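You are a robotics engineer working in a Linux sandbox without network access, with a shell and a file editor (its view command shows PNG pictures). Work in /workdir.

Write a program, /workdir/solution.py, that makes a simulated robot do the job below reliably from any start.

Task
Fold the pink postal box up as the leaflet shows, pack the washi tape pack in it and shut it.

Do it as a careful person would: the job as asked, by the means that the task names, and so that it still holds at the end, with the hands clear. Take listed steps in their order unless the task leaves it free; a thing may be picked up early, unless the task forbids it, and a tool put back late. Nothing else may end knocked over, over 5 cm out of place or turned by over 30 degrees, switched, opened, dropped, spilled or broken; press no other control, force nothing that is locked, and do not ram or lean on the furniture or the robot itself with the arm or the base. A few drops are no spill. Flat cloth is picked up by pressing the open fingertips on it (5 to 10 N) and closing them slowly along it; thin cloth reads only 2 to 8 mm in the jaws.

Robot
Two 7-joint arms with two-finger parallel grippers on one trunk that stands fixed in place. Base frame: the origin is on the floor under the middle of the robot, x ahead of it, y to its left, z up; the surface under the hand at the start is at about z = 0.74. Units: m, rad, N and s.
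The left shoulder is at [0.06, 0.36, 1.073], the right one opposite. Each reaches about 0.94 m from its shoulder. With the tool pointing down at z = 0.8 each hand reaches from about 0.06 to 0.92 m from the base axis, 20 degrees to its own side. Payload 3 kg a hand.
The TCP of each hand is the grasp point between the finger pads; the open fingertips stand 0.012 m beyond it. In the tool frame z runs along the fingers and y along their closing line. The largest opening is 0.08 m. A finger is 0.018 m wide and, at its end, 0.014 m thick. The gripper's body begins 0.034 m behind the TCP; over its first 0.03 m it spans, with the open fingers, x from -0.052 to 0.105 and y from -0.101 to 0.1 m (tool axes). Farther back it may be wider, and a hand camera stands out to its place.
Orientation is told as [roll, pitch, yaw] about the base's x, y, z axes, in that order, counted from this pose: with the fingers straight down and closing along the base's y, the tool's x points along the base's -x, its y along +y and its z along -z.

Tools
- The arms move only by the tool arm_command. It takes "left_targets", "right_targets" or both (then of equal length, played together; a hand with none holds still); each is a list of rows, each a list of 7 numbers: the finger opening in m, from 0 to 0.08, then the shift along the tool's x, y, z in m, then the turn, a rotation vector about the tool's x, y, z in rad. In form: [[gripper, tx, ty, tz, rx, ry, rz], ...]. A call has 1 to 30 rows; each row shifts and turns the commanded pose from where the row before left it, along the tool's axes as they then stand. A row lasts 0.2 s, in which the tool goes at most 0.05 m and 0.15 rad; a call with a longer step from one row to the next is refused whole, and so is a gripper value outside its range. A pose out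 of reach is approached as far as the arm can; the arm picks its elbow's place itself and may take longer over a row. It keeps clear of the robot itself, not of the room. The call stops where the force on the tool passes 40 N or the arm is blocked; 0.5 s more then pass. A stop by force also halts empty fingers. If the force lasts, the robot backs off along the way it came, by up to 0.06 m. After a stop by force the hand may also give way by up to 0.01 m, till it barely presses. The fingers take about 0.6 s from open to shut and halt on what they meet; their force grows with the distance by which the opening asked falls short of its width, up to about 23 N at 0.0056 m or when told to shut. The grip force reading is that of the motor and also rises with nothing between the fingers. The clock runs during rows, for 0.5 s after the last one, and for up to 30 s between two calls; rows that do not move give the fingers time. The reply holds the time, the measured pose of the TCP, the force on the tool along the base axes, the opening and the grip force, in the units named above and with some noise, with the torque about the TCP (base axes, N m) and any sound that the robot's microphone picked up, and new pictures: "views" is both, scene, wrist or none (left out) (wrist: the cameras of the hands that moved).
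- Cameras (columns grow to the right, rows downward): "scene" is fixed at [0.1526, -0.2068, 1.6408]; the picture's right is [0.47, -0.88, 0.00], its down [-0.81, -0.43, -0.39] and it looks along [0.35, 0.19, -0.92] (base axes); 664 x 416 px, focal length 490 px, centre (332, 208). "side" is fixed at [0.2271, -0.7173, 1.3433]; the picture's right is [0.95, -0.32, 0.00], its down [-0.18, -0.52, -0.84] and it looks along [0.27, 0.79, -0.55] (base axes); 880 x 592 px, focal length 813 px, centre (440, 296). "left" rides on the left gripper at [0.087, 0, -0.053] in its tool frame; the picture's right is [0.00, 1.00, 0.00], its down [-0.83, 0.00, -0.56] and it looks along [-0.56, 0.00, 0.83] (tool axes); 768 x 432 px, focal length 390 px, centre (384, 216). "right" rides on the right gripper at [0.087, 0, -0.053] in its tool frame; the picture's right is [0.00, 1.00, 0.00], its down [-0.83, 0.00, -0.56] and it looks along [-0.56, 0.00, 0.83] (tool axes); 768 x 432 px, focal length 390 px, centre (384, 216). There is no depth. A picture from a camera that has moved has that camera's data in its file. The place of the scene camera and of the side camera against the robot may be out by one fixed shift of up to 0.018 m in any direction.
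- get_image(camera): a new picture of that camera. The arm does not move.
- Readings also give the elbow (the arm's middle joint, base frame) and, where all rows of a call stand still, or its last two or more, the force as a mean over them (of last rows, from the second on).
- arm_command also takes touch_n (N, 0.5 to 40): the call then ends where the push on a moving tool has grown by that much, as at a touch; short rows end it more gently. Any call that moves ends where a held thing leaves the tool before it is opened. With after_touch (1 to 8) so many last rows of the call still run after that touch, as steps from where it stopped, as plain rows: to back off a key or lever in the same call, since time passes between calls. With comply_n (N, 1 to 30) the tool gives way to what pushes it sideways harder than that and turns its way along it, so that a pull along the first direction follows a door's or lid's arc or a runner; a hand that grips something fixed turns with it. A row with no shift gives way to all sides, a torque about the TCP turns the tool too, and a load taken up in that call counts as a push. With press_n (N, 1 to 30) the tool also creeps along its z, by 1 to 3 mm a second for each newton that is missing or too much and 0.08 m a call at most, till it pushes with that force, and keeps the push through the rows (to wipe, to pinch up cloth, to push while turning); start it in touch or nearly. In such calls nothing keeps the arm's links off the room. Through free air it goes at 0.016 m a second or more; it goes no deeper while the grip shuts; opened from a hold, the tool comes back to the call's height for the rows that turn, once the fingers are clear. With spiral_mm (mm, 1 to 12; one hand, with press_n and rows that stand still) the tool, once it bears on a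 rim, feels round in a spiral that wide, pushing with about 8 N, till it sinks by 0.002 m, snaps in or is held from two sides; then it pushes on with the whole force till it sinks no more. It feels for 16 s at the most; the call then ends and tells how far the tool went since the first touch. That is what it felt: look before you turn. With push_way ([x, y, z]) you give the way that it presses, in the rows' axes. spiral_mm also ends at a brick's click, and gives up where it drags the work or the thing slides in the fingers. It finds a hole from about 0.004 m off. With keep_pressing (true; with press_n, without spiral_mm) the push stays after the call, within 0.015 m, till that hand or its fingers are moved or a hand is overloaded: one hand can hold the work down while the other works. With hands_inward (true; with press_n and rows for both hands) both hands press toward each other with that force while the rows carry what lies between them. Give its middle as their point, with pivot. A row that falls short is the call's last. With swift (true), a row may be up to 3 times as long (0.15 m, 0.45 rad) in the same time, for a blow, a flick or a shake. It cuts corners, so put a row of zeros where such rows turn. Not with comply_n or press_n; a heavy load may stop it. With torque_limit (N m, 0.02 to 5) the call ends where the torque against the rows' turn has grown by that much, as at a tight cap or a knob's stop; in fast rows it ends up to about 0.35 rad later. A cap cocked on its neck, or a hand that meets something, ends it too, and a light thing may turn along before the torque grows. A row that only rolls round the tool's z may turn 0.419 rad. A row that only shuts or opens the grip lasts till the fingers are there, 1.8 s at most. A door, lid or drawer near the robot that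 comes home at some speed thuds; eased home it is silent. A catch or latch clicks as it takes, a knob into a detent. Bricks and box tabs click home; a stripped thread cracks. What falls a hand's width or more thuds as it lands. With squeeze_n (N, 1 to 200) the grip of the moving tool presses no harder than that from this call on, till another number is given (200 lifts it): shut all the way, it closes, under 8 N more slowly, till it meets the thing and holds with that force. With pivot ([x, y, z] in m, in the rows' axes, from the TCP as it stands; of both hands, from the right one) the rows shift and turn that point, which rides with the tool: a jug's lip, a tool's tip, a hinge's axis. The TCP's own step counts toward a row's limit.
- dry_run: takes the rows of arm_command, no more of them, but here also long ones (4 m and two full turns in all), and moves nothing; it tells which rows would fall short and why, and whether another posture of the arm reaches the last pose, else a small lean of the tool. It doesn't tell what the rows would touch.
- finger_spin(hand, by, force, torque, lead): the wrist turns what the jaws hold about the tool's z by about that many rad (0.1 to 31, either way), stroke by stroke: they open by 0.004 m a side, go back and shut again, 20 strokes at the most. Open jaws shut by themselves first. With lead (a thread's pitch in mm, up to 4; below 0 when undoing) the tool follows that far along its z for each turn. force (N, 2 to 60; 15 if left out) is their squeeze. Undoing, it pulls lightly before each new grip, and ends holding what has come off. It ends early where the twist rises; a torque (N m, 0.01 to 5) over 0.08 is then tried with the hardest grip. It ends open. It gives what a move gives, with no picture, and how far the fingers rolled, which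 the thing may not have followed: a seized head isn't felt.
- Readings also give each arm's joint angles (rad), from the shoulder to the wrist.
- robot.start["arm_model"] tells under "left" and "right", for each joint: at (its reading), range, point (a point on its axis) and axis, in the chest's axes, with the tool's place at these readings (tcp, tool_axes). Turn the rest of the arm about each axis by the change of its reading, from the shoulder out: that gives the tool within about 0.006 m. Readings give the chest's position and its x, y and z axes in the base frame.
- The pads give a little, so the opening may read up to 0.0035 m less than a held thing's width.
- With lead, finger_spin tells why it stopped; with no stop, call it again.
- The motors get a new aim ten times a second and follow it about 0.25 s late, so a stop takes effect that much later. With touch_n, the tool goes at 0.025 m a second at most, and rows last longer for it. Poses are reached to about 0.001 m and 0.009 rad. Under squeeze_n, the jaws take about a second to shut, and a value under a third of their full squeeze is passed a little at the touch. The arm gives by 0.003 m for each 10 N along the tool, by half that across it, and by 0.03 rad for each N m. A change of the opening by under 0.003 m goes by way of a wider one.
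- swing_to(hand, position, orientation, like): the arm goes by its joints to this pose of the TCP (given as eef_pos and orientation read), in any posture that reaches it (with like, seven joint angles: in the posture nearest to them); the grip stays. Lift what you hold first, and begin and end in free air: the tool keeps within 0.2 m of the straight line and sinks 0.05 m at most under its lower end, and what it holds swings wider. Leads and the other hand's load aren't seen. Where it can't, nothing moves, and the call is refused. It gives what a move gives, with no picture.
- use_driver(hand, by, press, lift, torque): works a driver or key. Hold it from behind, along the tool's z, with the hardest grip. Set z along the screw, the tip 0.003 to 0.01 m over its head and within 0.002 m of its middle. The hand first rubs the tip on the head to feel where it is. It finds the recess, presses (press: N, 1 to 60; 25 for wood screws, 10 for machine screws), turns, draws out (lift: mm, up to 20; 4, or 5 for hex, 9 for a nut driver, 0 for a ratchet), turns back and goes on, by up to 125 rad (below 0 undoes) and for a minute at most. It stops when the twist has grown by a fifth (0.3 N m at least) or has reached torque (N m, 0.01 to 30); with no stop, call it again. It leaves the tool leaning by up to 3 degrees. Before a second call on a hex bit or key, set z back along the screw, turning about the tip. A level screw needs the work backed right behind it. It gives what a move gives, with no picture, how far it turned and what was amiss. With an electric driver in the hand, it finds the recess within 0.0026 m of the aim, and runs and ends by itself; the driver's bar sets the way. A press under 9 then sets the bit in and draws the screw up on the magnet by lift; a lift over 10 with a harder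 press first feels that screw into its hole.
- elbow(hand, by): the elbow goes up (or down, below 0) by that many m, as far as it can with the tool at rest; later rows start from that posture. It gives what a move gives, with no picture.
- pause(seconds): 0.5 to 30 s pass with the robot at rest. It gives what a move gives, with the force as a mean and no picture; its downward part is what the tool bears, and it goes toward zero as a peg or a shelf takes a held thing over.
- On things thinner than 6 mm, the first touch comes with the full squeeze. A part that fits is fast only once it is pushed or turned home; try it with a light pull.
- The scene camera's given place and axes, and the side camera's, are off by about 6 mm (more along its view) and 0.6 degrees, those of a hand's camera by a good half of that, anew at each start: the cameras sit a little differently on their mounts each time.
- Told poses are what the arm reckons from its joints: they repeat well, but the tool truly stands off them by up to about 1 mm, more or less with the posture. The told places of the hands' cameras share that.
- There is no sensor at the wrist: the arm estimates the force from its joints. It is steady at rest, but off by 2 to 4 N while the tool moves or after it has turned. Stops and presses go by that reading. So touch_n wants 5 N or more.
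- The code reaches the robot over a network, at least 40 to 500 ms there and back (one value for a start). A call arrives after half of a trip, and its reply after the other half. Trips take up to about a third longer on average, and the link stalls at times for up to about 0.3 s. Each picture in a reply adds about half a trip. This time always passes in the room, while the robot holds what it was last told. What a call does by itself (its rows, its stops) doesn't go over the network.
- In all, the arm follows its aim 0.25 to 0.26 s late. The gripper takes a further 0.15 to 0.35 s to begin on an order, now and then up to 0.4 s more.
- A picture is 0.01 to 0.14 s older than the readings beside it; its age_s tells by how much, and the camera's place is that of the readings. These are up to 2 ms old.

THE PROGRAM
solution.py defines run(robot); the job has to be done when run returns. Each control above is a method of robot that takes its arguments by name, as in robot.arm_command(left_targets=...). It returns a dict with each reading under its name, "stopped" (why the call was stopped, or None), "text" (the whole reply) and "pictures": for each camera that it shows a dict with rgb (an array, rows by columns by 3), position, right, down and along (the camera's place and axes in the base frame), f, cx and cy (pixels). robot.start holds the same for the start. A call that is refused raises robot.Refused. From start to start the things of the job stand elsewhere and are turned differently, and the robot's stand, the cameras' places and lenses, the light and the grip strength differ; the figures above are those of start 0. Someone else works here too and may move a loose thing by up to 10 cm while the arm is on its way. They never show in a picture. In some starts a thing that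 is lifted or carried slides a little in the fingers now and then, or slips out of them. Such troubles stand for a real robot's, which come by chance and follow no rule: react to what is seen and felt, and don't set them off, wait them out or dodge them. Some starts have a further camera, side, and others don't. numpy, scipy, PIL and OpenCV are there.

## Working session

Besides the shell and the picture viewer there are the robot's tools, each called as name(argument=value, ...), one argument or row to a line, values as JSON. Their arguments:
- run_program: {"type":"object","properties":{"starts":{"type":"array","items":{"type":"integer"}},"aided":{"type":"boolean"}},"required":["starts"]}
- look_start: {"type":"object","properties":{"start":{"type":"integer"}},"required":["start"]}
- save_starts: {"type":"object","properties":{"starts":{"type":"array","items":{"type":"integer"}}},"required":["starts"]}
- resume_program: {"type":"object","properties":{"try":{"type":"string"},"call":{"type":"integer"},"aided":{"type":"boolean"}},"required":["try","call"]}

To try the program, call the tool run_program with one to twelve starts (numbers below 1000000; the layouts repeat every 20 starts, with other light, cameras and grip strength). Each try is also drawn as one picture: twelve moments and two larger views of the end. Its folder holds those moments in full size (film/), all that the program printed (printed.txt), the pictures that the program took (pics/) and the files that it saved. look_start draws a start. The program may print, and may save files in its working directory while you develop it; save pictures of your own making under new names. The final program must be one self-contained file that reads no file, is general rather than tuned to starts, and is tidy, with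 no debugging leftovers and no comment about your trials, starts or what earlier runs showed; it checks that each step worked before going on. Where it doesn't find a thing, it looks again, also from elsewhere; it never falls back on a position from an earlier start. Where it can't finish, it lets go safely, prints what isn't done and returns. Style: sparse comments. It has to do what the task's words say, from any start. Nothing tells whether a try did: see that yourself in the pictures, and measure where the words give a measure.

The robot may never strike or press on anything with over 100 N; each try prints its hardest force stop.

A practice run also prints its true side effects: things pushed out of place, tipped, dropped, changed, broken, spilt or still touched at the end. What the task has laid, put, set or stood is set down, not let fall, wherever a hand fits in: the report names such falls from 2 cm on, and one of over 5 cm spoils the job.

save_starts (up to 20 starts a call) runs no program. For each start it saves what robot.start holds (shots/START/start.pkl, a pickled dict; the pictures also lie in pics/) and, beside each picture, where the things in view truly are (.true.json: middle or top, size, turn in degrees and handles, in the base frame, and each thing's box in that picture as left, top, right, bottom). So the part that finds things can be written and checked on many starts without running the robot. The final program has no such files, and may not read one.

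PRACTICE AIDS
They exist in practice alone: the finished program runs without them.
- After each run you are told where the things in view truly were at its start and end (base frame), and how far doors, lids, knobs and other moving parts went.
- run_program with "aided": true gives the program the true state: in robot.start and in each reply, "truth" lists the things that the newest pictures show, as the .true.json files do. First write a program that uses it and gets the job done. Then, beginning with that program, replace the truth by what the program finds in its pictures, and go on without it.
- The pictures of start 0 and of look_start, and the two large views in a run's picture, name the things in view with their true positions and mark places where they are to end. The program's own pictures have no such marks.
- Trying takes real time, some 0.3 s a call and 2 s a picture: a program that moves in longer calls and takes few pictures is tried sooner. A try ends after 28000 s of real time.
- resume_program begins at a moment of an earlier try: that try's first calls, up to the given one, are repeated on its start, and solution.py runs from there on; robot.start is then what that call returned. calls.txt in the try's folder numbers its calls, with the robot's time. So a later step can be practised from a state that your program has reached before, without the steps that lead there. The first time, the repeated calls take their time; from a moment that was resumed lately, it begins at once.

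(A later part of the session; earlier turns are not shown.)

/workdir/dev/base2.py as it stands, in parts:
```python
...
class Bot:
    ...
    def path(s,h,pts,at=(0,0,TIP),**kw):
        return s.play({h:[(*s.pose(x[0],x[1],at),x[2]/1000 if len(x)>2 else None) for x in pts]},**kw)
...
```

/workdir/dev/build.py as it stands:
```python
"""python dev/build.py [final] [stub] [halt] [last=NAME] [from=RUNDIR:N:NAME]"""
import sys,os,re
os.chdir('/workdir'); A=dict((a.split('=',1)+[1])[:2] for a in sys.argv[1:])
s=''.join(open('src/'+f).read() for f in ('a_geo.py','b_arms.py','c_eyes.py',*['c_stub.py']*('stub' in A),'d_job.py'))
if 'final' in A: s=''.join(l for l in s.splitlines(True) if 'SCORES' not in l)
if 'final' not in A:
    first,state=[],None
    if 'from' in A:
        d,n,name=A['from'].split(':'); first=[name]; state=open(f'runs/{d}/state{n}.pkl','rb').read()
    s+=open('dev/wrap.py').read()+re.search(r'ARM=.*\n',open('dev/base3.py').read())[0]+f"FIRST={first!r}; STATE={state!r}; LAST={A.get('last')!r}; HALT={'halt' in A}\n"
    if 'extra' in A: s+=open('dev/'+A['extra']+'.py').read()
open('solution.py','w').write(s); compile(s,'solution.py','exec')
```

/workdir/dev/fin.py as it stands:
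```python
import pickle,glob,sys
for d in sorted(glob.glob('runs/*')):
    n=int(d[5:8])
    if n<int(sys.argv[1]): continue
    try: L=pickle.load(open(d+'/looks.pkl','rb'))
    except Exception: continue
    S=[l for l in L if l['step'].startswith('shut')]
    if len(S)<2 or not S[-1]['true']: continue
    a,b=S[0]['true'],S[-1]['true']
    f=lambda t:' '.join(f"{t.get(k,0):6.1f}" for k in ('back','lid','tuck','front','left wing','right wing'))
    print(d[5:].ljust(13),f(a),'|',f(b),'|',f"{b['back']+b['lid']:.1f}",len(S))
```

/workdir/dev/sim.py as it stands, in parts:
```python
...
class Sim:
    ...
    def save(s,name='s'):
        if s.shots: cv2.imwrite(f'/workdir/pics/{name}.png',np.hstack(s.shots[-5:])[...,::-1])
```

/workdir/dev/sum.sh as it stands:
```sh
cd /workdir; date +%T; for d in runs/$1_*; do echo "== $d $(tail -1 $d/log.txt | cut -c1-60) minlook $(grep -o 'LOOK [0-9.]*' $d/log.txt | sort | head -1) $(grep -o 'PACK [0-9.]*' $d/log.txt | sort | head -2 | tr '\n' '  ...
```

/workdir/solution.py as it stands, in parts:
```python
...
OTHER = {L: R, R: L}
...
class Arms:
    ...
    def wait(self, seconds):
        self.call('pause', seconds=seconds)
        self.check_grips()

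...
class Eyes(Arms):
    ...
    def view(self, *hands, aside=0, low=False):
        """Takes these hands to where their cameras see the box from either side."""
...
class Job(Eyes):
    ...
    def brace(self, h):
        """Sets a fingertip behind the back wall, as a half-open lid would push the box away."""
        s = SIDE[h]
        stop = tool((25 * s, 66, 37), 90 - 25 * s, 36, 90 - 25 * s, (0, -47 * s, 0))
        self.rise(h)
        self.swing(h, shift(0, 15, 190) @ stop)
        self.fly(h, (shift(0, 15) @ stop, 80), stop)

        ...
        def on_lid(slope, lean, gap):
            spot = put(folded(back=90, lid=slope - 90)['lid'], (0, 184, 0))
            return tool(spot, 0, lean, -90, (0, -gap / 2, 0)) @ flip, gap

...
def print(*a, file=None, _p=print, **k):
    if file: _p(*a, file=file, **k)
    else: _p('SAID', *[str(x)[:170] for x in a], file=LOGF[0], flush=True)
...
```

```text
truly, parts that move: pink postal box tuck flap turns from 90 (shut) to 0 (open) degrees: -0 at the start, -0 to 134.5 on the way, 89.8 at the end; pink postal box right lid wing turns from 90 (shut) to 0 (open) degrees: 0 at the start, -0.8 to 164.4 on the way, 95.8 at the end; pink postal box lid turns from 90 (shut) to 0 (open) degrees: -0 at the start, -111.3 to 89.7 on the way, 89.7 at the end; pink postal box right back ear turns from 90 (shut) to 0 (open) degrees: 0 at the start, -34.6 to 150 on the way, 89.5 at the end; pink postal box back wall turns from 90 (shut) to 0 (open) degrees: -0 at the start, -0 to 154 on the way, 91.1 at the end; pink postal box left lid wing turns from 90 (shut) to 0 (open) degrees: 0 at the start, -0.1 to 161.9 on the way, 94.8 at the end; pink postal box left back ear turns from 90 (shut) to 0 (open) degrees: 0 at the start, -34.6 to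 150.5 on the way, 89.5 at the end; pink postal box right outer wall turns from 90 (shut) to 0 (open) degrees: -0 at the start, -0 to 90.5 on the way, 89.5 at the end

start 209: the program ran to its end; ended at 812 s after 396 calls; force stops 1, the hardest at 40 N; side effects: none; picture: runs/124_start209/film.png
truly, at the start (base frame, m): pink postal box middle [0.339, -0.023, 0.741], turned -88.0 degrees; washi tape pack middle [0.55, 0.141, 0.75], turned 139.0 degrees; pink postal box inside top [0.343, -0.023, 0.742], turned -88.0 degrees; leaflet middle [0.734, -0.065, 0.873], turned -90.0 degrees; pink postal box right lid wing middle [0.498, -0.118, 0.741], turned to 0.0 degrees (shut 90.0, open 0.0); pink postal box tuck flap middle [0.566, -0.016, 0.741], turned to -0.0 degrees (shut 90.0, open 0.0); pink postal box left lid wing middle [0.492, 0.082, 0.741], turned to 0.0 degrees (shut 90.0, open 0.0); pink postal box lid middle [0.493, -0.018, 0.741], turned to -0.0 degrees (shut 90.0, open 0.0); pink postal box right back ear middle [0.418, -0.132, 0.741], turned to 0.0 degrees (shut 90.0, open 0.0); pink postal box left back ear middle [0.411, 0.091, 0.741], turned to 0.0 degrees (shut 90.0, open 0.0); pink postal box back wall middle [0.416, -0.02, 0.741], turned to -0.0 degrees (shut 90.0, open 0.0); letter peg middle [0.48, -0.45, 0.767], turned -90.0 degrees; pink postal box right inner wall middle [0.344, -0.19, 0.741], turned to 0.0 degrees (shut 90.0, open 0.0); pink postal box left inner wall middle [0.333, 0.144, 0.741], turned to 0.0 degrees (shut 90.0, open 0.0); pink postal box right wall top middle [0.344, -0.164, 0.741], turned to 0.0 degrees (shut 90.0, open 0.0); pink postal box right outer wall middle [0.343, -0.138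, 0.741], turned to 0.0 degrees (shut 90.0, open 0.0)
truly, at the end (base frame, m): pink postal box middle [0.353, -0.04, 0.741], turned -75.0 degrees; washi tape pack middle [0.355, -0.042, 0.752], turned 105.0 degrees; pink postal box inside top [0.357, -0.039, 0.742], turned -75.0 degrees; pink postal box left wall top middle [0.331, 0.045, 0.789], turned to 86.1 degrees (shut 90.0, open 0.0); pink postal box right wall top middle [0.376, -0.126, 0.789], turned to 89.5 degrees (shut 90.0, open 0.0); pink postal box left back ear middle [0.359, 0.053, 0.763], turned to 89.5 degrees (shut 90.0, open 0.0); pink postal box left outer wall middle [0.33, 0.048, 0.765], turned to 89.4 degrees (shut 90.0, open 0.0); pink postal box right outer wall middle [0.377, -0.128, 0.765], turned to 89.5 degrees (shut 90.0, open 0.0); pink postal box left inner wall middle [0.331, 0.043, 0.766], turned to 93.0 degrees (shut 90.0, open 0.0); pink postal box left lid wing middle [0.33, 0.038, 0.77], turned to 93.6 degrees (shut 90.0, open 0.0); pink postal box right back ear middle [0.405, -0.118, 0.763], turned to 89.5 degrees (shut 90.0, open 0.0); pink postal box right inner wall middle [0.375, -0.124, 0.766], turned to 90.5 degrees (shut 90.0, open 0.0); pink postal box right lid wing middle [0.372, -0.12, 0.77], turned to 93.5 degrees (shut 90.0, open 0.0); pink postal box right front ear middle [0.346, -0.134, 0.764], turned to 89.5 degrees (shut 90.0, open 0.0); pink postal box left front ear middle [0.301, 0.037, 0.764], turned to 89.5 degrees (shut 90.0, open 0.0); pink postal box back wall middle [0.404, -0.027, 0.765], turned to 91.6 degrees (shut 90.0, open 0.0)
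truly, parts that move: pink postal box right lid wing turns from 90 (shut) to 0 (open) degrees: 0 at the start, -1.1 to 160.6 on the way, 93.5 at the end; pink postal box tuck flap turns from 90 (shut) to 0 (open) degrees: -0 at the start, -0 to 138.7 on the way, 89.9 at the end; pink postal box left lid wing turns from 90 (shut) to 0 (open) degrees: 0 at the start, 0 to 159.7 on the way, 93.6 at the end; pink postal box lid turns from 90 (shut) to 0 (open) degrees: -0 at the start, -112 to 89.7 on the way, 89.6 at the end; pink postal box right back ear turns from 90 (shut) to 0 (open) degrees: 0 at the start, -34.7 to 148.7 on the way, 89.5 at the end; pink postal box left back ear turns from 90 (shut) to 0 (open) degrees: 0 at the start, -34.7 to 150.3 on the way, 89.5 at the end; pink postal box back wall turns from 90 (shut) to 0 (open) degrees: -0 at the start, -0 to 154 on the way, 91.6 at the end; pink postal box right inner wall turns from 90 (shut) to 0 (open) degrees: 0 at the start, 0 to 106.9 on the way, 90.5 at the end

start 210: the program ran to its end; ended at 844 s after 371 calls; force stops 0; side effects: none; picture: runs/124_start210/film.png
truly, at the start (base frame, m): pink postal box middle [0.424, -0.123, 0.741], turned -102.0 degrees; washi tape pack middle [0.556, 0.122, 0.75], turned -12.0 degrees; pink postal box inside top [0.428, -0.124, 0.742], turned -102.0 degrees; pink postal box right lid wing middle [0.555, -0.254, 0.741], turned to 0.0 degrees (shut 90.0, open 0.0); letter peg middle [0.58, -0.5, 0.767], turned -90.0 degrees; pink postal box right back ear middle [0.474, -0.248, 0.741], turned to 0.0 degrees (shut 90.0, open 0.0); pink postal box tuck flap middle [0.646, -0.171, 0.741], turned to -0.0 degrees (shut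 90.0, open 0.0); pink postal box lid middle [0.574, -0.156, 0.741], turned to -0.0 degrees (shut 90.0, open 0.0); letter rack middle [0.525, -0.5, 0.75], turned -90.0 degrees; pink postal box left inner wall middle [0.459, 0.04, 0.741], turned to 0.0 degrees (shut 90.0, open 0.0); pink postal box left wall top middle [0.454, 0.015, 0.741], turned to 0.0 degrees (shut 90.0, open 0.0); pink postal box left back ear middle [0.522, -0.03, 0.741], turned to 0.0 degrees (shut 90.0, open 0.0); pink postal box right inner wall middle [0.388, -0.286, 0.741], turned to 0.0 degrees (shut 90.0, open 0.0); pink postal box right wall top middle [0.394, -0.261, 0.741], turned to 0.0 degrees (shut 90.0, open 0.0); pink postal box back wall middle [0.5, -0.139, 0.741], turned to -0.0 degrees (shut 90.0, open 0.0); pink postal box right outer wall middle [0.399, -0.235, 0.741], turned to 0.0 degrees (shut 90.0, open 0.0)
truly, at the end (base frame, m): pink postal box middle [0.437, -0.038, 0.741], turned -75.0 degrees; washi tape pack middle [0.437, -0.037, 0.752], turned -74.0 degrees; pink postal box inside top [0.441, -0.037, 0.742], turned -75.0 degrees; pink postal box left wall top middle [0.414, 0.047, 0.789], turned to 87.2 degrees (shut 90.0, open 0.0); pink postal box right wall top middle [0.46, -0.124, 0.789], turned to 90.6 degrees (shut 90.0, open 0.0); pink postal box left outer wall middle [0.413, 0.05, 0.765], turned to 89.4 degrees (shut 90.0, open 0.0); pink postal box right outer wall middle [0.461, -0.126, 0.765], turned to 89.5 degrees (shut 90.0, open 0.0); pink postal box left back ear middle [0.442, 0.055, 0.763], turned to 89.5 degrees (shut 90.0, open 0.0); pink postal box left lid wing middle [0.413, 0.04, 0.771], turned to 93.3 degrees (shut 90.0, open 0.0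); pink postal box left inner wall middle [0.414, 0.045, 0.766], turned to 92.0 degrees (shut 90.0, open 0.0); pink postal box right back ear middle [0.489, -0.116, 0.763], turned to 89.5 degrees (shut 90.0, open 0.0); pink postal box right inner wall middle [0.46, -0.122, 0.765], turned to 89.7 degrees (shut 90.0, open 0.0); pink postal box right lid wing middle [0.456, -0.117, 0.771], turned to 95.0 degrees (shut 90.0, open 0.0); pink postal box left front ear middle [0.384, 0.039, 0.764], turned to 89.5 degrees (shut 90.0, open 0.0); pink postal box right front ear middle [0.43, -0.132, 0.764], turned to 89.5 degrees (shut 90.0, open 0.0); pink postal box lid middle [0.437, -0.038, 0.788], turned to 89.0 degrees (shut 90.0, open 0.0)
truly, parts that move: pink postal box right lid wing turns from 90 (shut) to 0 (open) degrees: 0 at the start, -0.9 to 162 on the way, 95 at the end; pink postal box right back ear turns from 90 (shut) to 0 (open) degrees: 0 at the start, -34.3 to 149.5 on the way, 89.5 at the end; pink postal box tuck flap turns from 90 (shut) to 0 (open) degrees: -0 at the start, -0 to 134.5 on the way, 90.5 at the end; pink postal box lid turns from 90 (shut) to 0 (open) degrees: -0 at the start, -111.6 to 89 on the way, 89 at the end; pink postal box left inner wall turns from 90 (shut) to 0 (open) degrees: 0 at the start, 0 to 116 on the way, 92 at the end; pink postal box left wall top turns from 90 (shut) to 0 (open) degrees: 0 at the start, 0 to 88.9 on the way, 87.2 at the end; pink postal box left back ear turns from 90 (shut) to 0 (open) degrees: 0 at the start, -34.3 to 149.1 on the way, 89.5 at the end; pink postal box right inner wall turns from 90 (shut) to 0 (open) degrees: 0 at the start, 0 to 105.7 on the way, 89.7 at the end

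start 218: the program ran to its end; ended at 781 s after 412 calls; force stops 1, the hardest at 40 N; side effects: none; picture: runs/124_start218/film.png
truly, at the start (base frame, m): pink postal box middle [0.684, -0.105, 0.741], turned 162.0 degrees; washi tape pack middle [0.702, 0.075, 0.75], turned -124.0 degrees; pink postal box inside top [0.683, -0.109, 0.742], turned 162.0 degrees; pink postal box right lid wing middle [0.54, -0.222, 0.741], turned to 0.0 degrees (shut 90.0, open 0.0); pink postal box tuck flap middle [0.613, -0.321, 0.741], turned to -0.0 degrees (shut 90.0, open 0.0); pink postal box right front ear middle [0.601, 0.002, 0.741], turned to -0.0 degrees (shut 90.0, open 0.0); pink postal box right back ear middle [0.554, -0.142, 0.741], turned to 0.0 degrees (shut 90.0, open 0.0); pink postal box lid middle [0.636, -0.251, 0.741], turned to -0.0 degrees (shut 90.0, open 0.0); pink postal box right inner wall middle [0.525, -0.053, 0.741], turned to -0.0 degrees (shut 90.0, open 0.0); pink postal box right wall top middle [0.549, -0.061, 0.741], turned to -0.0 degrees (shut 90.0, open 0.0); pink postal box front wall middle [0.708, -0.031, 0.741], turned to 0.0 degrees (shut 90.0, open 0.0); pink postal box right outer wall middle [0.574, -0.069, 0.741], turned to -0.0 degrees (shut 90.0, open 0.0); pink postal box back wall middle [0.66, -0.179, 0.741], turned to -0.0 degrees (shut 90.0, open 0.0); letter peg middle [0.67, -0.5, 0.767], turned -90.0 degrees; pink postal box left lid wing middle [0.731, -0.284, 0.741], turned to 0.0 degrees (shut 90.0, open 0.0); letter peg middle [0.725, -0.5, 0.767], turned -90.0 degrees
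truly, at the end (base frame, m): pink postal box middle [0.629, -0.044, 0.741], turned -41.0 degrees; washi tape pack middle [0.631, -0.044, 0.752], turned -41.0 degrees; pink postal box inside top [0.631, -0.041, 0.742], turned -41.0 degrees; pink postal box right wall top middle [0.696, -0.102, 0.789], turned to 89.6 degrees (shut 90.0, open 0.0); pink postal box right outer wall middle [0.697, -0.103, 0.765], turned to 89.5 degrees (shut 90.0, open 0.0); pink postal box right lid wing middle [0.689, -0.098, 0.77], turned to 93.7 degrees (shut 90.0, open 0.0); pink postal box right inner wall middle [0.694, -0.1, 0.766], turned to 90.5 degrees (shut 90.0, open 0.0); pink postal box right front ear middle [0.675, -0.125, 0.764], turned to 89.5 degrees (shut 90.0, open 0.0); pink postal box left wall top middle [0.562, 0.015, 0.789], turned to 85.9 degrees (shut 90.0, open 0.0); pink postal box right back ear middle [0.715, -0.079, 0.763], turned to 89.5 degrees (shut 90.0, open 0.0); pink postal box left outer wall middle [0.56, 0.016, 0.765], turned to 89.4 degrees (shut 90.0, open 0.0); pink postal box left back ear middle [0.582, 0.037, 0.763], turned to 89.5 degrees (shut 90.0, open 0.0); pink postal box left inner wall middle [0.564, 0.013, 0.766], turned to 93.2 degrees (shut 90.0, open 0.0); pink postal box left lid wing middle [0.566, 0.009, 0.77], turned to 93.4 degrees (shut 90.0, open 0.0); pink postal box left front ear middle [0.542, -0.009, 0.764], turned to 89.5 degrees (shut 90.0, open 0.0); pink postal box lid middle [0.629, -0.044, 0.787], turned to 90.6 degrees (shut 90.0, open 0.0)
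truly, parts that move: pink postal box right lid wing turns from 90 (shut) to 0 (open) degrees: 0 at the start, -1.1 to 161.2 on the way, 93.7 at the end; pink postal box tuck flap turns from 90 (shut) to 0 (open) degrees: -0 at the start, -0 to 134.8 on the way, 88.9 at the end; pink postal box right front ear turns from 90 (shut) to 0 (open) degrees: -0 at the start, -15.6 to 151.9 on the way, 89.5 at the end; pink postal box right back ear turns from 90 (shut) to 0 (open) degrees: 0 at the start, -35.7 to 150.3 on the way, 89.5 at the end; pink postal box lid turns from 90 (shut) to 0 (open) degrees: -0 at the start, -111.5 to 90.6 on the way, 90.6 at the end; pink postal box right inner wall turns from 90 (shut) to 0 (open) degrees: -0 at the start, -0.5 to 99.3 on the way, 90.5 at the end; pink postal box right wall top turns from 90 (shut) to 0 (open) degrees: -0 at the start, -0.9 to 93.6 on the way, 89.6 at the end; pink postal box front wall turns from 90 (shut) to 0 (open) degrees: 0 at the start, 0 to 144.9 on the way, 89 at the end

start 215: the program ran to its end; ended at 654 s after 372 calls; force stops 0; side effects: none; picture: runs/124_start215/film.png
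truly, at the start (base frame, m): pink postal box middle [0.335, -0.146, 0.741], turned -74.0 degrees; washi tape pack middle [0.473, 0.057, 0.75], turned -24.0 degrees; pink postal box inside top [0.339, -0.145, 0.742], turned -74.0 degrees; pink postal box right inner wall middle [0.38, -0.307, 0.741], turned to 0.0 degrees (shut 90.0, open 0.0); pink postal box right wall top middle [0.373, -0.282, 0.741], turned to 0.0 degrees (shut 90.0, open 0.0); pink postal box right back ear middle [0.438, -0.232, 0.741], turned to 0.0 degrees (shut 90.0, open 0.0); pink postal box right outer wall middle [0.366, -0.256, 0.741], turned to 0.0 degrees (shut 90.0, open 0.0); pink postal box right lid wing middle [0.512, -0.2, 0.741], turned to 0.0 degrees (shut 90.0, open 0.0); pink postal box right front ear middle [0.292, -0.274, 0.741], turned to -0.0 degrees (shut 90.0, open 0.0); letter peg middle [0.425, -0.55, 0.767], turned -90.0 degrees; letter peg middle [0.48, -0.55, 0.767], turned -90.0 degrees; letter peg middle [0.37, -0.55, 0.767], turned -90.0 degrees; letter rack middle [0.425, -0.55, 0.75], turned -90.0 degrees; pink postal box left lid wing middle [0.458, -0.007, 0.741], turned to 0.0 degrees (shut 90.0, open 0.0); pink postal box back wall middle [0.41, -0.125, 0.741], turned to -0.0 degrees (shut 90.0, open 0.0); pink postal box tuck flap middle [0.554, -0.084, 0.741], turned to -0.0 degrees (shut 90.0, open 0.0)
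truly, at the end (base frame, m): pink postal box middle [0.358, -0.075, 0.741], turned -74.0 degrees; washi tape pack middle [0.358, -0.076, 0.752], turned -74.0 degrees; pink postal box inside top [0.362, -0.074, 0.742], turned -74.0 degrees; pink postal box left wall top middle [0.334, 0.01, 0.789], turned to 86.8 degrees (shut 90.0, open 0.0); pink postal box left back ear middle [0.362, 0.019, 0.763], turned to 89.5 degrees (shut 90.0, open 0.0); pink postal box right wall top middle [0.383, -0.16, 0.789], turned to 90.1 degrees (shut 90.0, open 0.0); pink postal box left outer wall middle [0.333, 0.013, 0.765], turned to 89.4 degrees (shut 90.0, open 0.0); pink postal box left lid wing middle [0.334, 0.003, 0.771], turned to 94.3 degrees (shut 90.0, open 0.0); pink postal box left inner wall middle [0.335, 0.008, 0.766], turned to 92.3 degrees (shut 90.0, open 0.0); pink postal box right outer wall middle [0.384, -0.162, 0.765], turned to 89.5 degrees (shut 90.0, open 0.0); pink postal box right lid wing middle [0.379, -0.155, 0.77], turned to 89.2 degrees (shut 90.0, open 0.0); pink postal box right back ear middle [0.412, -0.152, 0.763], turned to 89.5 degrees (shut 90.0, open 0.0); pink postal box right inner wall middle [0.382, -0.158, 0.765], turned to 89.7 degrees (shut 90.0, open 0.0); pink postal box left front ear middle [0.304, 0.002, 0.764], turned to 89.5 degrees (shut 90.0, open 0.0); pink postal box right front ear middle [0.354, -0.169, 0.764], turned to 89.5 degrees (shut 90.0, open 0.0); pink postal box lid middle [0.358, -0.075, 0.788], turned to 89.4 degrees (shut 90.0, open 0.0)
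truly, parts that move: pink postal box right inner wall turns from 90 (shut) to 0 (open) degrees: 0 at the start, 0 to 106.7 on the way, 89.7 at the end; pink postal box right wall top turns from 90 (shut) to 0 (open) degrees: 0 at the start, 0 to 93.3 on the way, 90.1 at the end; pink postal box right back ear turns from 90 (shut) to 0 (open) degrees: 0 at the start, -35.5 to 150.2 on the way, 89.5 at the end; pink postal box right outer wall turns from 90 (shut) to 0 (open) degrees: 0 at the start, 0 to 90.5 on the way, 89.5 at the end; pink postal box right lid wing turns from 90 (shut) to 0 (open) degrees: 0 at the start, -1.7 to 160.4 on the way, 89.2 at the end; pink postal box right front ear turns from 90 (shut) to 0 (open) degrees: -0 at the start, -17.3 to 150.5 on the way, 89.5 at the end; pink postal box left lid wing turns from 90 (shut) to 0 (open) degrees: 0 at the start, 0 to 161.4 on the way, 94.3 at the end; pink postal box back wall turns from 90 (shut) to 0 (open) degrees: -0 at the start, -0.1 to 154.8 on the way, 91.6 at the end
```

```bash
cd /workdir && sh dev/sum.sh 124; python dev/fin.py 124
```

```text
08:42:17
== runs/124_start201 DONE minlook LOOK 0.91 PACK 0.12 PACK 0.12  LOOK 0.97 moved[0.4 -8.8 -0.8] lid=96 tuck=139 ERR[0.5 0.5 0.0] lid=96(90) tuck=139(90)
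  83:173 fold_front+23 l[-168 -83 135] e[1.5 -1.1 -3.6] F[0 -1 2] g30.1 |[-1 2 1] -0/0 rfe=-5 front=86 lfe=-5 
SAID folding the front wall: stopped in row 12 (right hand): the force on the tool passed its limit at 40 N (t
== runs/124_start202 DONE minlook LOOK 0.79 PACK 0.10 PACK 0.12  LOOK 0.97 moved[-2.2 -5.1 -2.0] lid=96 tuck=90 ERR[-1.0 1.2 -0.5] lid=96(91)
== runs/124_start203 DONE minlook LOOK 0.83 PACK 0.21 PACK 0.21  LOOK 0.99 moved[-0.7 -1.7 -0.2] lid=89 tuck=95 ERR[-0.1 -0.7 -0.2]
  60:110 slide+38 l[77.2 49.7 2.1] e[16.0 -14.4 2.8] F[0 0 0] g14.0 r[-246.2 -41.6 0.6] e[6.0 10.6 -0.3] F[0 -
SAID sliding the blank: stopped in row 4 (left hand): the force on the tool passed its limit at 40 N (the read
== runs/124_start204 DONE minlook LOOK 0.89 PACK 0.08 PACK 0.14  LOOK 0.97 moved[0.1 -5.0 -1.2] lid=94 tuck=90 ERR[1.7 -0.1 -0.4] lid=94(90)
== runs/124_start205 DONE minlook LOOK 0.72 PACK 0.11 PACK 0.12  LOOK 0.94 moved[0.3 -9.2 -1.1] lid=96 tuck=90 ERR[1.2 1.0 0.4] lid=96(89)
== runs/124_start206 DONE minlook LOOK 0.81 PACK 0.07 PACK 0.09  LOOK 0.99 moved[-0.9 -4.0 0.9] lid=96 tuck=91 ERR[0.3 0.8 0.0] lid=96(90)
== runs/124_start207 DONE minlook LOOK 0.78 PACK 0.13 PACK 0.13  LOOK 0.96 moved[0.7 -9.2 -0.5] lid=96 tuck=90 ERR[0.8 -0.2 0.5] lid=96(89)
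== runs/124_start208 DONE minlook LOOK 0.85 PACK 0.21 PACK 0.22  LOOK 0.97 moved[-2.4 0.1 -0.2] lid=96 tuck=95 ERR[-0.5 0.3 -0.1] lid=96(90)
  50:84 feel+5 l[-158.7 -70.6 0.0] e[0.0 0.1 1.3] F[0 1 -1] g0.0 |[1 -1 1] -0/0 !!stopped in row 25 (left hand
  58:100 slide+38 l[-73.8 -163.7 0.1] e[-25.2 25.3 -0.4] F[-1 0 0] g0.0 r[157.5 77.7 1.8] e[3.2 0.7 0.6] F[-2 
  78:132 feel+5 l[-156.6 -67.3 0.3] e[-0.7 -0.3 1.9] F[-1 -1 1] g0.0 |[1 0 1] -0/0 !!stopped in row 21 (left h
  80:139 feel+5 r[157.9 73.2 0.9] e[0.3 -0.1 1.3] F[0 0 0] g0.0 |[1 0 1] -0/0 !!stopped in row 25 (right hand)
SAID sliding the blank: stopped in row 3 (left hand): the force on the tool passed its limit at 40 N (the read
== runs/124_start209 DONE minlook LOOK 0.86 PACK 0.12 PACK 0.12  LOOK 0.99 moved[-1.5 -6.1 0.1] lid=96 tuck=99 ERR[1.3 0.6 -0.1] tuck=99(90) lid=96(90)
  50:100 feel+5 l[-158.1 -71.9 0.1] e[-0.1 -0.5 1.6] F[-1 -1 1] g0.0 |[1 0 1] 0/0 !!stopped in row 21 (left ha
== runs/124_start210 DONE minlook LOOK 0.89 PACK 0.09 PACK 0.11  LOOK 0.97 moved[-1.3 2.5 0.2] lid=96 tuck=93 ERR[0.9 0.1 0.3] lid=96(89)
== runs/124_start215 DONE minlook LOOK 0.83 PACK 0.08 PACK 0.09  LOOK 0.99 moved[-0.8 -3.4 0.8] lid=90 tuck=127 ERR[0.2 -0.4 0.6] tuck=127(90)
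== runs/124_start218 DONE minlook LOOK 0.88 PACK 0.44 PACK 0.54  LOOK 0.95 moved[-1.9 -5.9 1.3] lid=90 tuck=90 ERR[-1.0 0.1 -0.1]
  87:160 slide+38 l[36.2 -141.4 0.5] e[-19.9 -4.3 1.2] F[1 -2 0] g0.0 r[33.5 194.7 1.9] e[16.1 -1.1 0.7] F[1 1
SAID sliding the blank: stopped in row 4 (left hand): the force on the tool passed its limit at 40 N (the read
124_start201    91.2   -5.3   56.8   89.7   95.0   95.5 |   91.4   89.8   89.7   89.1   94.9   95.4 | 181.2 2
124_start202    90.9   -4.9   56.9   89.5   94.6   93.8 |   91.0   90.6   88.8   89.4   94.6   93.8 | 181.6 2
124_start203    91.5   -5.3   56.2   89.9   95.8   96.9 |   91.5   88.6   90.9   89.0   95.8   96.8 | 180.1 2
124_start204    91.6   -5.3   56.7   89.3   95.2   95.8 |   91.6   90.0   89.5   88.9   95.2   95.7 | 181.6 2
124_start205    91.3  -18.3   55.6   89.6   93.7   95.6 |   91.3   89.4   90.1   89.2   93.7   95.6 | 180.7 2
124_start206    91.2   -5.0   56.9   89.5   94.9   96.2 |   91.2   89.9   89.7   89.3   94.8   96.1 | 181.1 2
124_start207    91.3   -4.9   56.6   89.9   94.7   96.3 |   91.3   89.4   90.1   89.1   94.6   96.3 | 180.7 2
124_start208    91.0   -5.4   57.5   89.8   94.9   95.9 |   91.1   89.7   89.8   89.4   94.8   95.8 | 180.8 2
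124_start209    91.6   -5.5   56.7   89.5   93.6   93.5 |   91.6   89.6   89.9   88.8   93.6   93.5 | 181.2 2
124_start210    91.5   -5.4   57.0   89.4   93.3   95.1 |   91.5   89.0   90.5   88.9   93.3   95.0 | 180.5 2
124_start215    91.6   -9.4   55.2   89.6   94.4   89.2 |   91.6   89.4   90.1   88.9   94.3   89.2 | 181.0 2
124_start218    91.6   -4.6   55.2   89.7   93.4   93.7 |   91.4   90.6   88.9   89.0   93.4   93.7 | 182.0 2
```

```bash
cd /workdir && grep -E "^  (7[5-9]|8[0-4]):" runs/124_start201/log.txt | cut -c1-250; echo; grep -E "^  (49|5[0-9]|7[7-9]|8[0-1]):" runs/124_start208/log.txt | cut -c1-290; echo;  grep -E "^  (5[1-9]|60):" runs/124_start203/log.txt | cut -c1-230; echo; grep -E "^  (8[0-7]):" runs/124_start218/log.txt | cut -c1-230
```

```text
  77:144 fold_front+16 l[-184 23 236] e[0.2 -0.6 0.3] F[1 -2 0] g30.1 |[0 0 1] -0/0
  78:147 fold_front+17 swing_to |[0 0 1] -0/0
  79:150 fold_front+18 l[-39.1 -114.0 -18.8] e[0.9 -1.0 0.0] F[-1 -2 3] g30.1 |[0 0 1] -0/0
  80:154 fold_front+20 l[-40 -102 5] e[0.0 -1.5 -0.9] F[-1 -6 -2] g30.1 |[0 1 3] -0/2 back=2 front=14
  81:158 fold_front+21 l[-40 -30 19] e[0.1 -1.2 1.5] F[1 -6 8] g29.9 |[0 2 1] -0/0 rfe=-13 back=0 front=144 lfe=-13
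  82:169 fold_front+22 pause l[-40 -30 18] e[0.1 -0.8 1.0] F[2 -5 8] g29.9 r[17 33 7] e[-0.7 2.1 -0.1] F[-2 0 17] g79.9 |[0 2 1] -0/0 rfe=-17 lfe=-17
  83:173 fold_front+23 l[-168 -83 135] e[1.5 -1.1 -3.6] F[0 -1 2] g30.1 |[-1 2 1] -0/0 rfe=-5 front=86 lfe=-5 !!stopped in row 12 (right hand): the force on the tool passed its limit at 40 N (the readings are from after th

  49:78 slide+30 l[-159 -71 4] e[-0.5 0.6 0.3] F[0 -1 0] g0.0 r[157 74 5] e[0.1 0.6 0.0] F[2 1 0] g0.0 |[1 -1 1] -0/0
  50:84 feel+5 l[-158.7 -70.6 0.0] e[0.0 0.1 1.3] F[0 1 -1] g0.0 |[1 -1 1] -0/0 !!stopped in row 25 (left hand): the force on the tool passed its limit at 40 N (the readings are from after the
  51:85 feel+7 l[-158 -70 5] e[0.5 0.3 0.5] F[0 1 -2] g0.0 |[1 -1 1] -0/0
  52:91 feel+5 r[156.9 73.9 0.9] e[0.1 0.0 1.0] F[-1 -1 4] g0.0 |[1 -1 1] -0/0
  53:92 feel+7 r[157 73 5] e[0.5 -0.7 -0.4] F[-2 0 0] g0.0 |[1 -1 1] -0/0
  54:93 slide+38 l[-154.8 -67.8 0.6] e[-0.4 -0.7 0.0] F[0 2 -1] g0.0 r[152.8 69.2 1.7] e[0.4 -0.2 0.3] F[-2 0 0] g0.0 |[1 -1 1] -0/0
  55:95 slide+38 l[-130.6 -99.8 0.8] e[0.1 0.7 0.1] F[0 3 0] g0.0 r[156.8 74.0 2.1] e[0.2 0.7 0.5] F[-2 -1 0] g0.0 |[13 -7 1] 6/0
  56:97 slide+38 l[-104.7 -131.1 0.8] e[0.2 0.5 0.2] F[-2 1 -1] g0.0 r[157.8 76.9 2.1] e[-0.4 0.8 0.6] F[-1 0 -1] g0.0 |[25 -19 1] 14/0
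  57:99 slide+38 l[-76.9 -160.8 0.8] e[0.4 -0.6 0.3] F[0 0 -1] g0.0 r[157.6 77.8 1.8] e[0.3 0.4 0.5] F[-1 0 1] g0.0 |[37 -34 1] 21/0
  58:100 slide+38 l[-73.8 -163.7 0.1] e[-25.2 25.3 -0.4] F[-1 0 0] g0.0 r[157.5 77.7 1.8] e[3.2 0.7 0.6] F[-2 0 0] g0.0 |[39 -36 1] 22/0 !!stopped in row 3 (left hand): the force on the tool passed its limit at 40 N (the readings are from after the 
  59:102 withdraw+17 l[-73 -164 50] e[0.4 -0.5 -0.3] F[0 2 -1] g0.0 |[39 -36 1] 22/0
  77:127 slide+30 l[-155.6 -66.9 3.9] e[0.7 0.1 -0.1] F[1 1 -2] g0.0 r[158 73 5] e[-0.6 -0.1 0.3] F[-2 -1 -1] g0.0 |[1 0 1] -0/0
  78:132 feel+5 l[-156.6 -67.3 0.3] e[-0.7 -0.3 1.9] F[-1 -1 1] g0.0 |[1 0 1] -0/0 !!stopped in row 21 (left hand): the force on the tool passed its limit at 40 N (the readings are from after the
  79:133 feel+7 l[-155.5 -67.0 3.6] e[0.3 0.0 -0.3] F[-1 -1 0] g0.0 |[1 0 1] -0/0
  80:139 feel+5 r[157.9 73.2 0.9] e[0.3 -0.1 1.3] F[0 0 0] g0.0 |[1 0 1] -0/0 !!stopped in row 25 (right hand): the force on the tool passed its limit at 40 N (the readings are from after th
  81:140 feel+7 r[157 73 4] e[-0.5 -0.1 -1.0] F[-1 1 0] g0.0 |[-5 -1 1] -0/0

  51:90 feel+7 l[158.8 -72.8 3.2] e[0.1 -0.2 -0.5] F[1 -1 -2] g0.0 |[-1 -1 1] -0/0
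  52:97 feel+5 r[-157.3 68.2 0.0] e[-0.5 0.1 1.4] F[0 -1 3] g0.0 |[-1 -1 1] -0/0 !!stopped in row 28 (right hand): the force on the tool changed by as much as was asked; the commanded pose now 
  53:98 feel+7 r[-157 68 4] e[-0.5 0.0 0.3] F[0 -1 3] g0.0 |[-1 -1 1] -0/0
  54:99 slide+38 l[154.9 -68.4 -0.8] e[0.3 -0.2 -0.4] F[0 1 -1] g0.0 r[-152.3 64.9 0.8] e[0.7 0.6 0.1] F[-1 -1 3] g0.0 |[-1 -1 1] -0/0
  55:101 slide+38 l[146.8 -48.2 -0.1] e[0.0 0.2 0.1] F[2 -1 -1] g0.0 r[-174.0 42.6 0.6] e[0.2 0.0 -0.1] F[-1 1 2] g0.0 |[-14 1 1] 7/0
  56:103 slide+38 l[136.4 -26.6 -0.2] e[0.3 0.3 0.3] F[0 0 -2] g0.0 r[-195.0 23.6 0.4] e[-0.1 0.2 -0.4] F[-2 -1 0] g0.0 |[-29 1 1] 14/0
  57:105 slide+38 l[122.4 -5.0 -0.2] e[0.0 -0.5 0.3] F[3 -3 3] g0.0 r[-213.1 3.7 0.7] e[0.2 -0.3 -0.2] F[0 1 2] g0.0 |[-44 2 1] 21/0
  58:107 slide+38 l[105.6 18.5 -0.2] e[0.3 0.0 0.4] F[4 0 5] g0.0 r[-229.3 -14.8 1.0] e[-0.4 0.5 0.2] F[0 1 2] g0.0 |[-59 5 1] 29/0
  59:109 slide+38 l[85.0 41.7 0.0] e[0.1 0.2 0.6] F[1 1 -2] g0.0 r[-242.4 -34.5 0.4] e[-0.5 -0.3 -0.3] F[0 0 3] g0.0 |[-75 7 1] 36/0
  60:110 slide+38 l[77.2 49.7 2.1] e[16.0 -14.4 2.8] F[0 0 0] g14.0 r[-246.2 -41.6 0.6] e[6.0 10.6 -0.3] F[0 -1 0] g0.0 |[-86 8 1] 40/0 !!stopped in row 4 (left hand): the force on the tool passed its limit at 40 N (the readings a

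  80:147 slide+38 l[-152.4 -68.4 1.5] e[0.0 1.0 0.5] F[1 1 -1] g0.0 r[150.2 69.0 1.0] e[-0.3 0.3 -0.1] F[0 0 0] g0.0 |[0 0 1] -0/0
  81:149 slide+38 l[-131.1 -94.2 0.6] e[0.2 0.4 1.0] F[-1 2 1] g0.0 r[140.5 95.2 1.1] e[-0.3 0.1 0.0] F[-1 -1 0] g0.0 |[7 1 1] 10/0
  82:151 slide+38 l[-105.7 -114.8 0.3] e[-0.5 0.5 1.0] F[-3 3 6] g0.0 r[129.3 121.3 1.2] e[0.1 0.0 0.1] F[1 -1 0] g0.0 |[15 6 1] 20/0
  83:153 slide+38 l[-76.2 -130.2 0.4] e[-0.8 0.4 1.1] F[-3 1 3] g0.0 r[114.1 145.9 0.9] e[0.2 0.0 -0.2] F[0 -1 0] g0.0 |[20 11 1] 30/0
  84:155 slide+38 l[-44.2 -140.2 0.4] e[-1.1 -0.2 1.1] F[-4 1 4] g0.0 r[93.4 167.1 1.4] e[-0.9 0.6 0.2] F[1 0 -1] g0.0 |[22 18 1] 41/0
  85:157 slide+38 l[-10.1 -144.1 0.5] e[-0.5 -0.9 1.2] F[-3 -1 4] g0.0 r[71.1 182.4 1.4] e[-0.4 0.1 0.4] F[0 0 0] g0.0 |[27 21 1] 51/0
  86:159 slide+38 l[21.3 -142.1 0.3] e[-1.3 -1.1 1.1] F[-5 -2 6] g0.0 r[45.0 191.8 0.7] e[-0.3 -0.2 -0.2] F[1 -1 1] g0.0 |[31 25 1] 62/0
  87:160 slide+38 l[36.2 -141.4 0.5] e[-19.9 -4.3 1.2] F[1 -2 0] g0.0 r[33.5 194.7 1.9] e[16.1 -1.1 0.7] F[1 1 1] g0.0 |[33 27 1] 66/0 !!stopped in row 4 (left hand): the force on the tool passed its limit at 40 N (the readings ar
```

```bash
cd /workdir && python - <<'E'
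import sys
sys.path.insert(0,'dev'); from ed import *
J('''        if 110 < slope < 158:
            self.brace(OTHER[h])
''','''        half_open = 110 < slope < 158
        if half_open:
            self.brace(OTHER[h])
''')
J('''        if 110 < slope < 158:
            self.view(h)
''','''        if half_open:
            self.view(h)
''')
J('''on_lid(181, 3, 56), step=8)
''','''on_lid(181, 3, 56), step=8)
            self.wait(5)
''')
J('''        self.wait(5 if slope < 158 else 30)
''','''            self.wait(30)
''')
E
python dev/build.py final && awk 'length>120' solution.py; wc -l solution.py; grep -n "SCORES\|open(\|pickle\|truth" solution.py; python -m pyflakes solution.py 2>&1 | head; sed -n '/def brace/,$p' solution.py; python - <<'E'
from PIL import Image
im=Image.open('/workdir/start0/pics/000_side.png'); print(im.size)
im.crop((380,0,880,400)).resize((1250,1000),Image.LANCZOS).save('/workdir/pics/m.png')
E
```

```text
1247 solution.py
python3.13: No module named pyflakes
    def brace(self, h):
        """Sets a fingertip behind the back wall, as a half-open lid would push the box away."""
        s = SIDE[h]
        stop = tool((25 * s, 66, 37), 90 - 25 * s, 36, 90 - 25 * s, (0, -47 * s, 0))
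        self.rise(h)
        self.swing(h, shift(0, 15, 190) @ stop)
        self.fly(h, (shift(0, 15) @ stop, 80), stop)

    def shut_lid(self):
        def astride(slope, tuck=136, radius=22):
            """One fingertip on the tuck flap and the other as far down the lid."""
            spot = put(folded(back=90, lid=slope - 90, tuck=tuck)['tuck'], (0, 206 + radius, 0))
            gap = radius * sin(tuck) / cos(24) + np.interp(tuck, [60, 100], [20, 1.6])
            return tool(spot, 0, slope - 114, -90, (0, gap / 2, 0)) @ flip, gap

        def on_lid(slope, lean, gap):
            spot = put(folded(back=90, lid=slope - 90)['lid'], (0, 184, 0))
            return tool(spot, 0, lean, -90, (0, -gap / 2, 0)) @ flip, gap

        h = L if norm(put(self.box, 215 * Y)[:2] - self.chains[L].points[0, :2]) < 790 else R
        flip = turn(Z, 180 * (h == L))
        slope, tuck = self.slope(), min(self.angles['tuck'], 70)
        half_open = 110 < slope < 158
        if half_open:
            self.brace(OTHER[h])
        if slope < 158:
            start = astride(slope, tuck - 25, 27)
            self.rise(h, 135)
            self.hover(h, up(110) @ start[0])
            self.fly(h, start)
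            self.go(h, *[astride(slope + 4 * t, tuck + (136 - tuck) * t, 27 - 5 * t) for t in np.linspace(0, 1, 7)])
            # Held past square, the flap comes down behind the front wall, and its spring then keeps the lid shut.
            self.go(h, *[up(np.interp(angle, [92, 115, 135, 155], [0, 3, 3, 0])) @ astride(angle)[0]
                         for angle in (*np.linspace(slope + 8, 155, 10), 159, 163)])
            self.go(h, *[on_lid(163, lean, self.opening[h]) for lean in (41, 33, 26)], on_lid(164, 22, 30),
                    on_lid(165, 18, 40), *[on_lid(167, 13, 52)] * 3, on_lid(170, 6, 56), on_lid(181, 3, 56), step=8)
            self.wait(5)
        else:
            # A lid that springs open lies too far back: pin it, and push the front wall under it.
            self.hover(h, up(130) @ on_lid(slope, 25, 46)[0])
            self.fly(h, on_lid(slope - 8, 25, 46))
            self.go(h, *[on_lid(183.5, 25, gap) for gap in (*range(46, 13, -4), 14, 14, 22, 30)], step=4)
            self.wait(30)
        self.fly(h, up(10) @ self.aimed(h), up(130) @ self.aimed(h))
        if half_open:
            self.view(h)
            self.rise(OTHER[h], 200)


def run(robot):
    job = Job(robot)
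    try:
        job.work()
        print('The box is folded, packed and shut.')
    except Unfinished as rest:
        try:
            job.withdraw()
        except Trouble as trouble:
            print(f'letting go: {trouble}')
        print(f'Not done: {rest}.')
(880, 592)
```

View /workdir/pics/m.png

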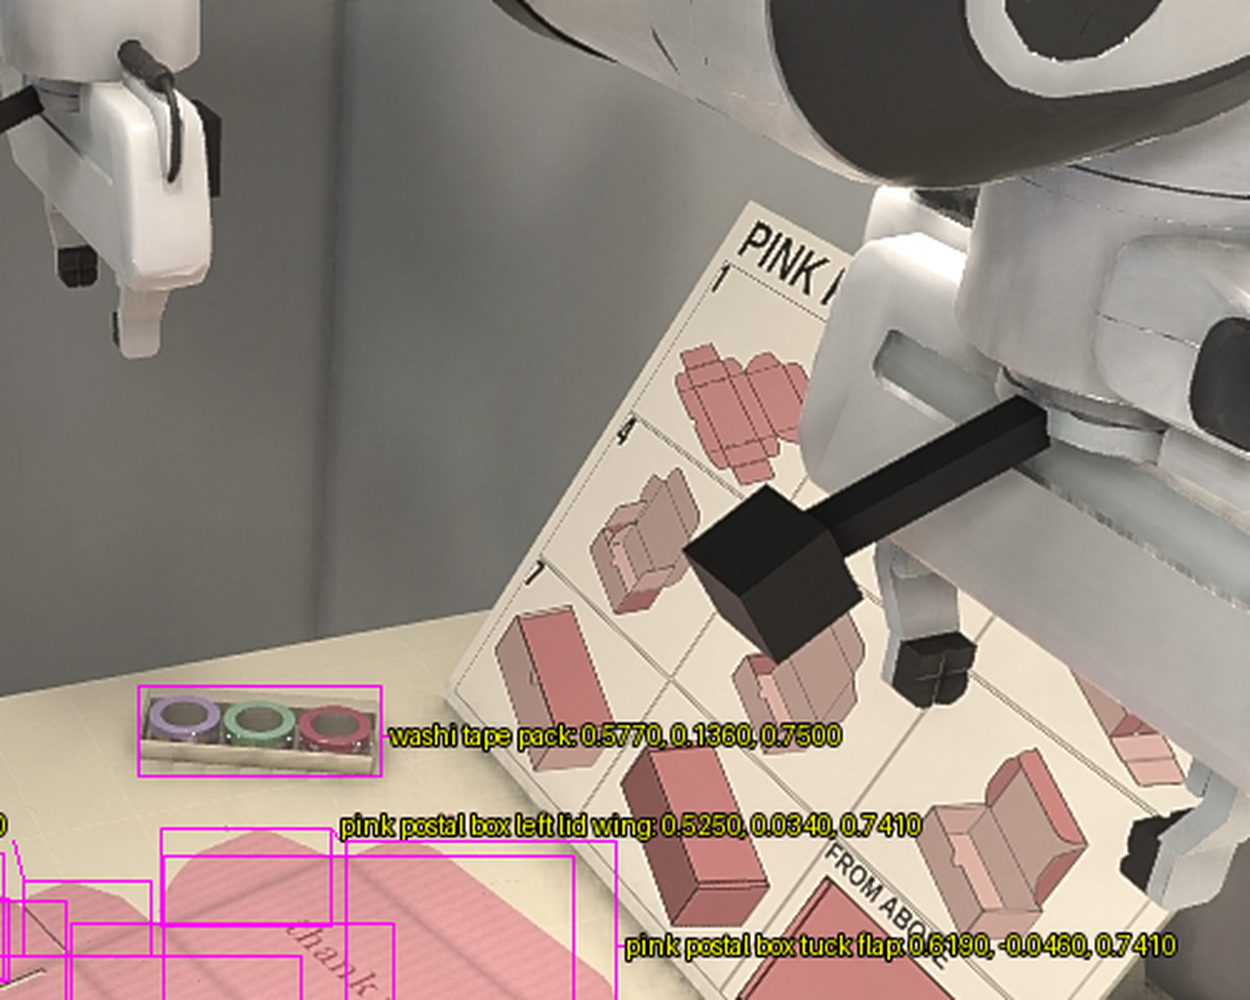

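```bash
cd /workdir && cp solution.py dev/final_v3.py
```

```text
(no output)
```

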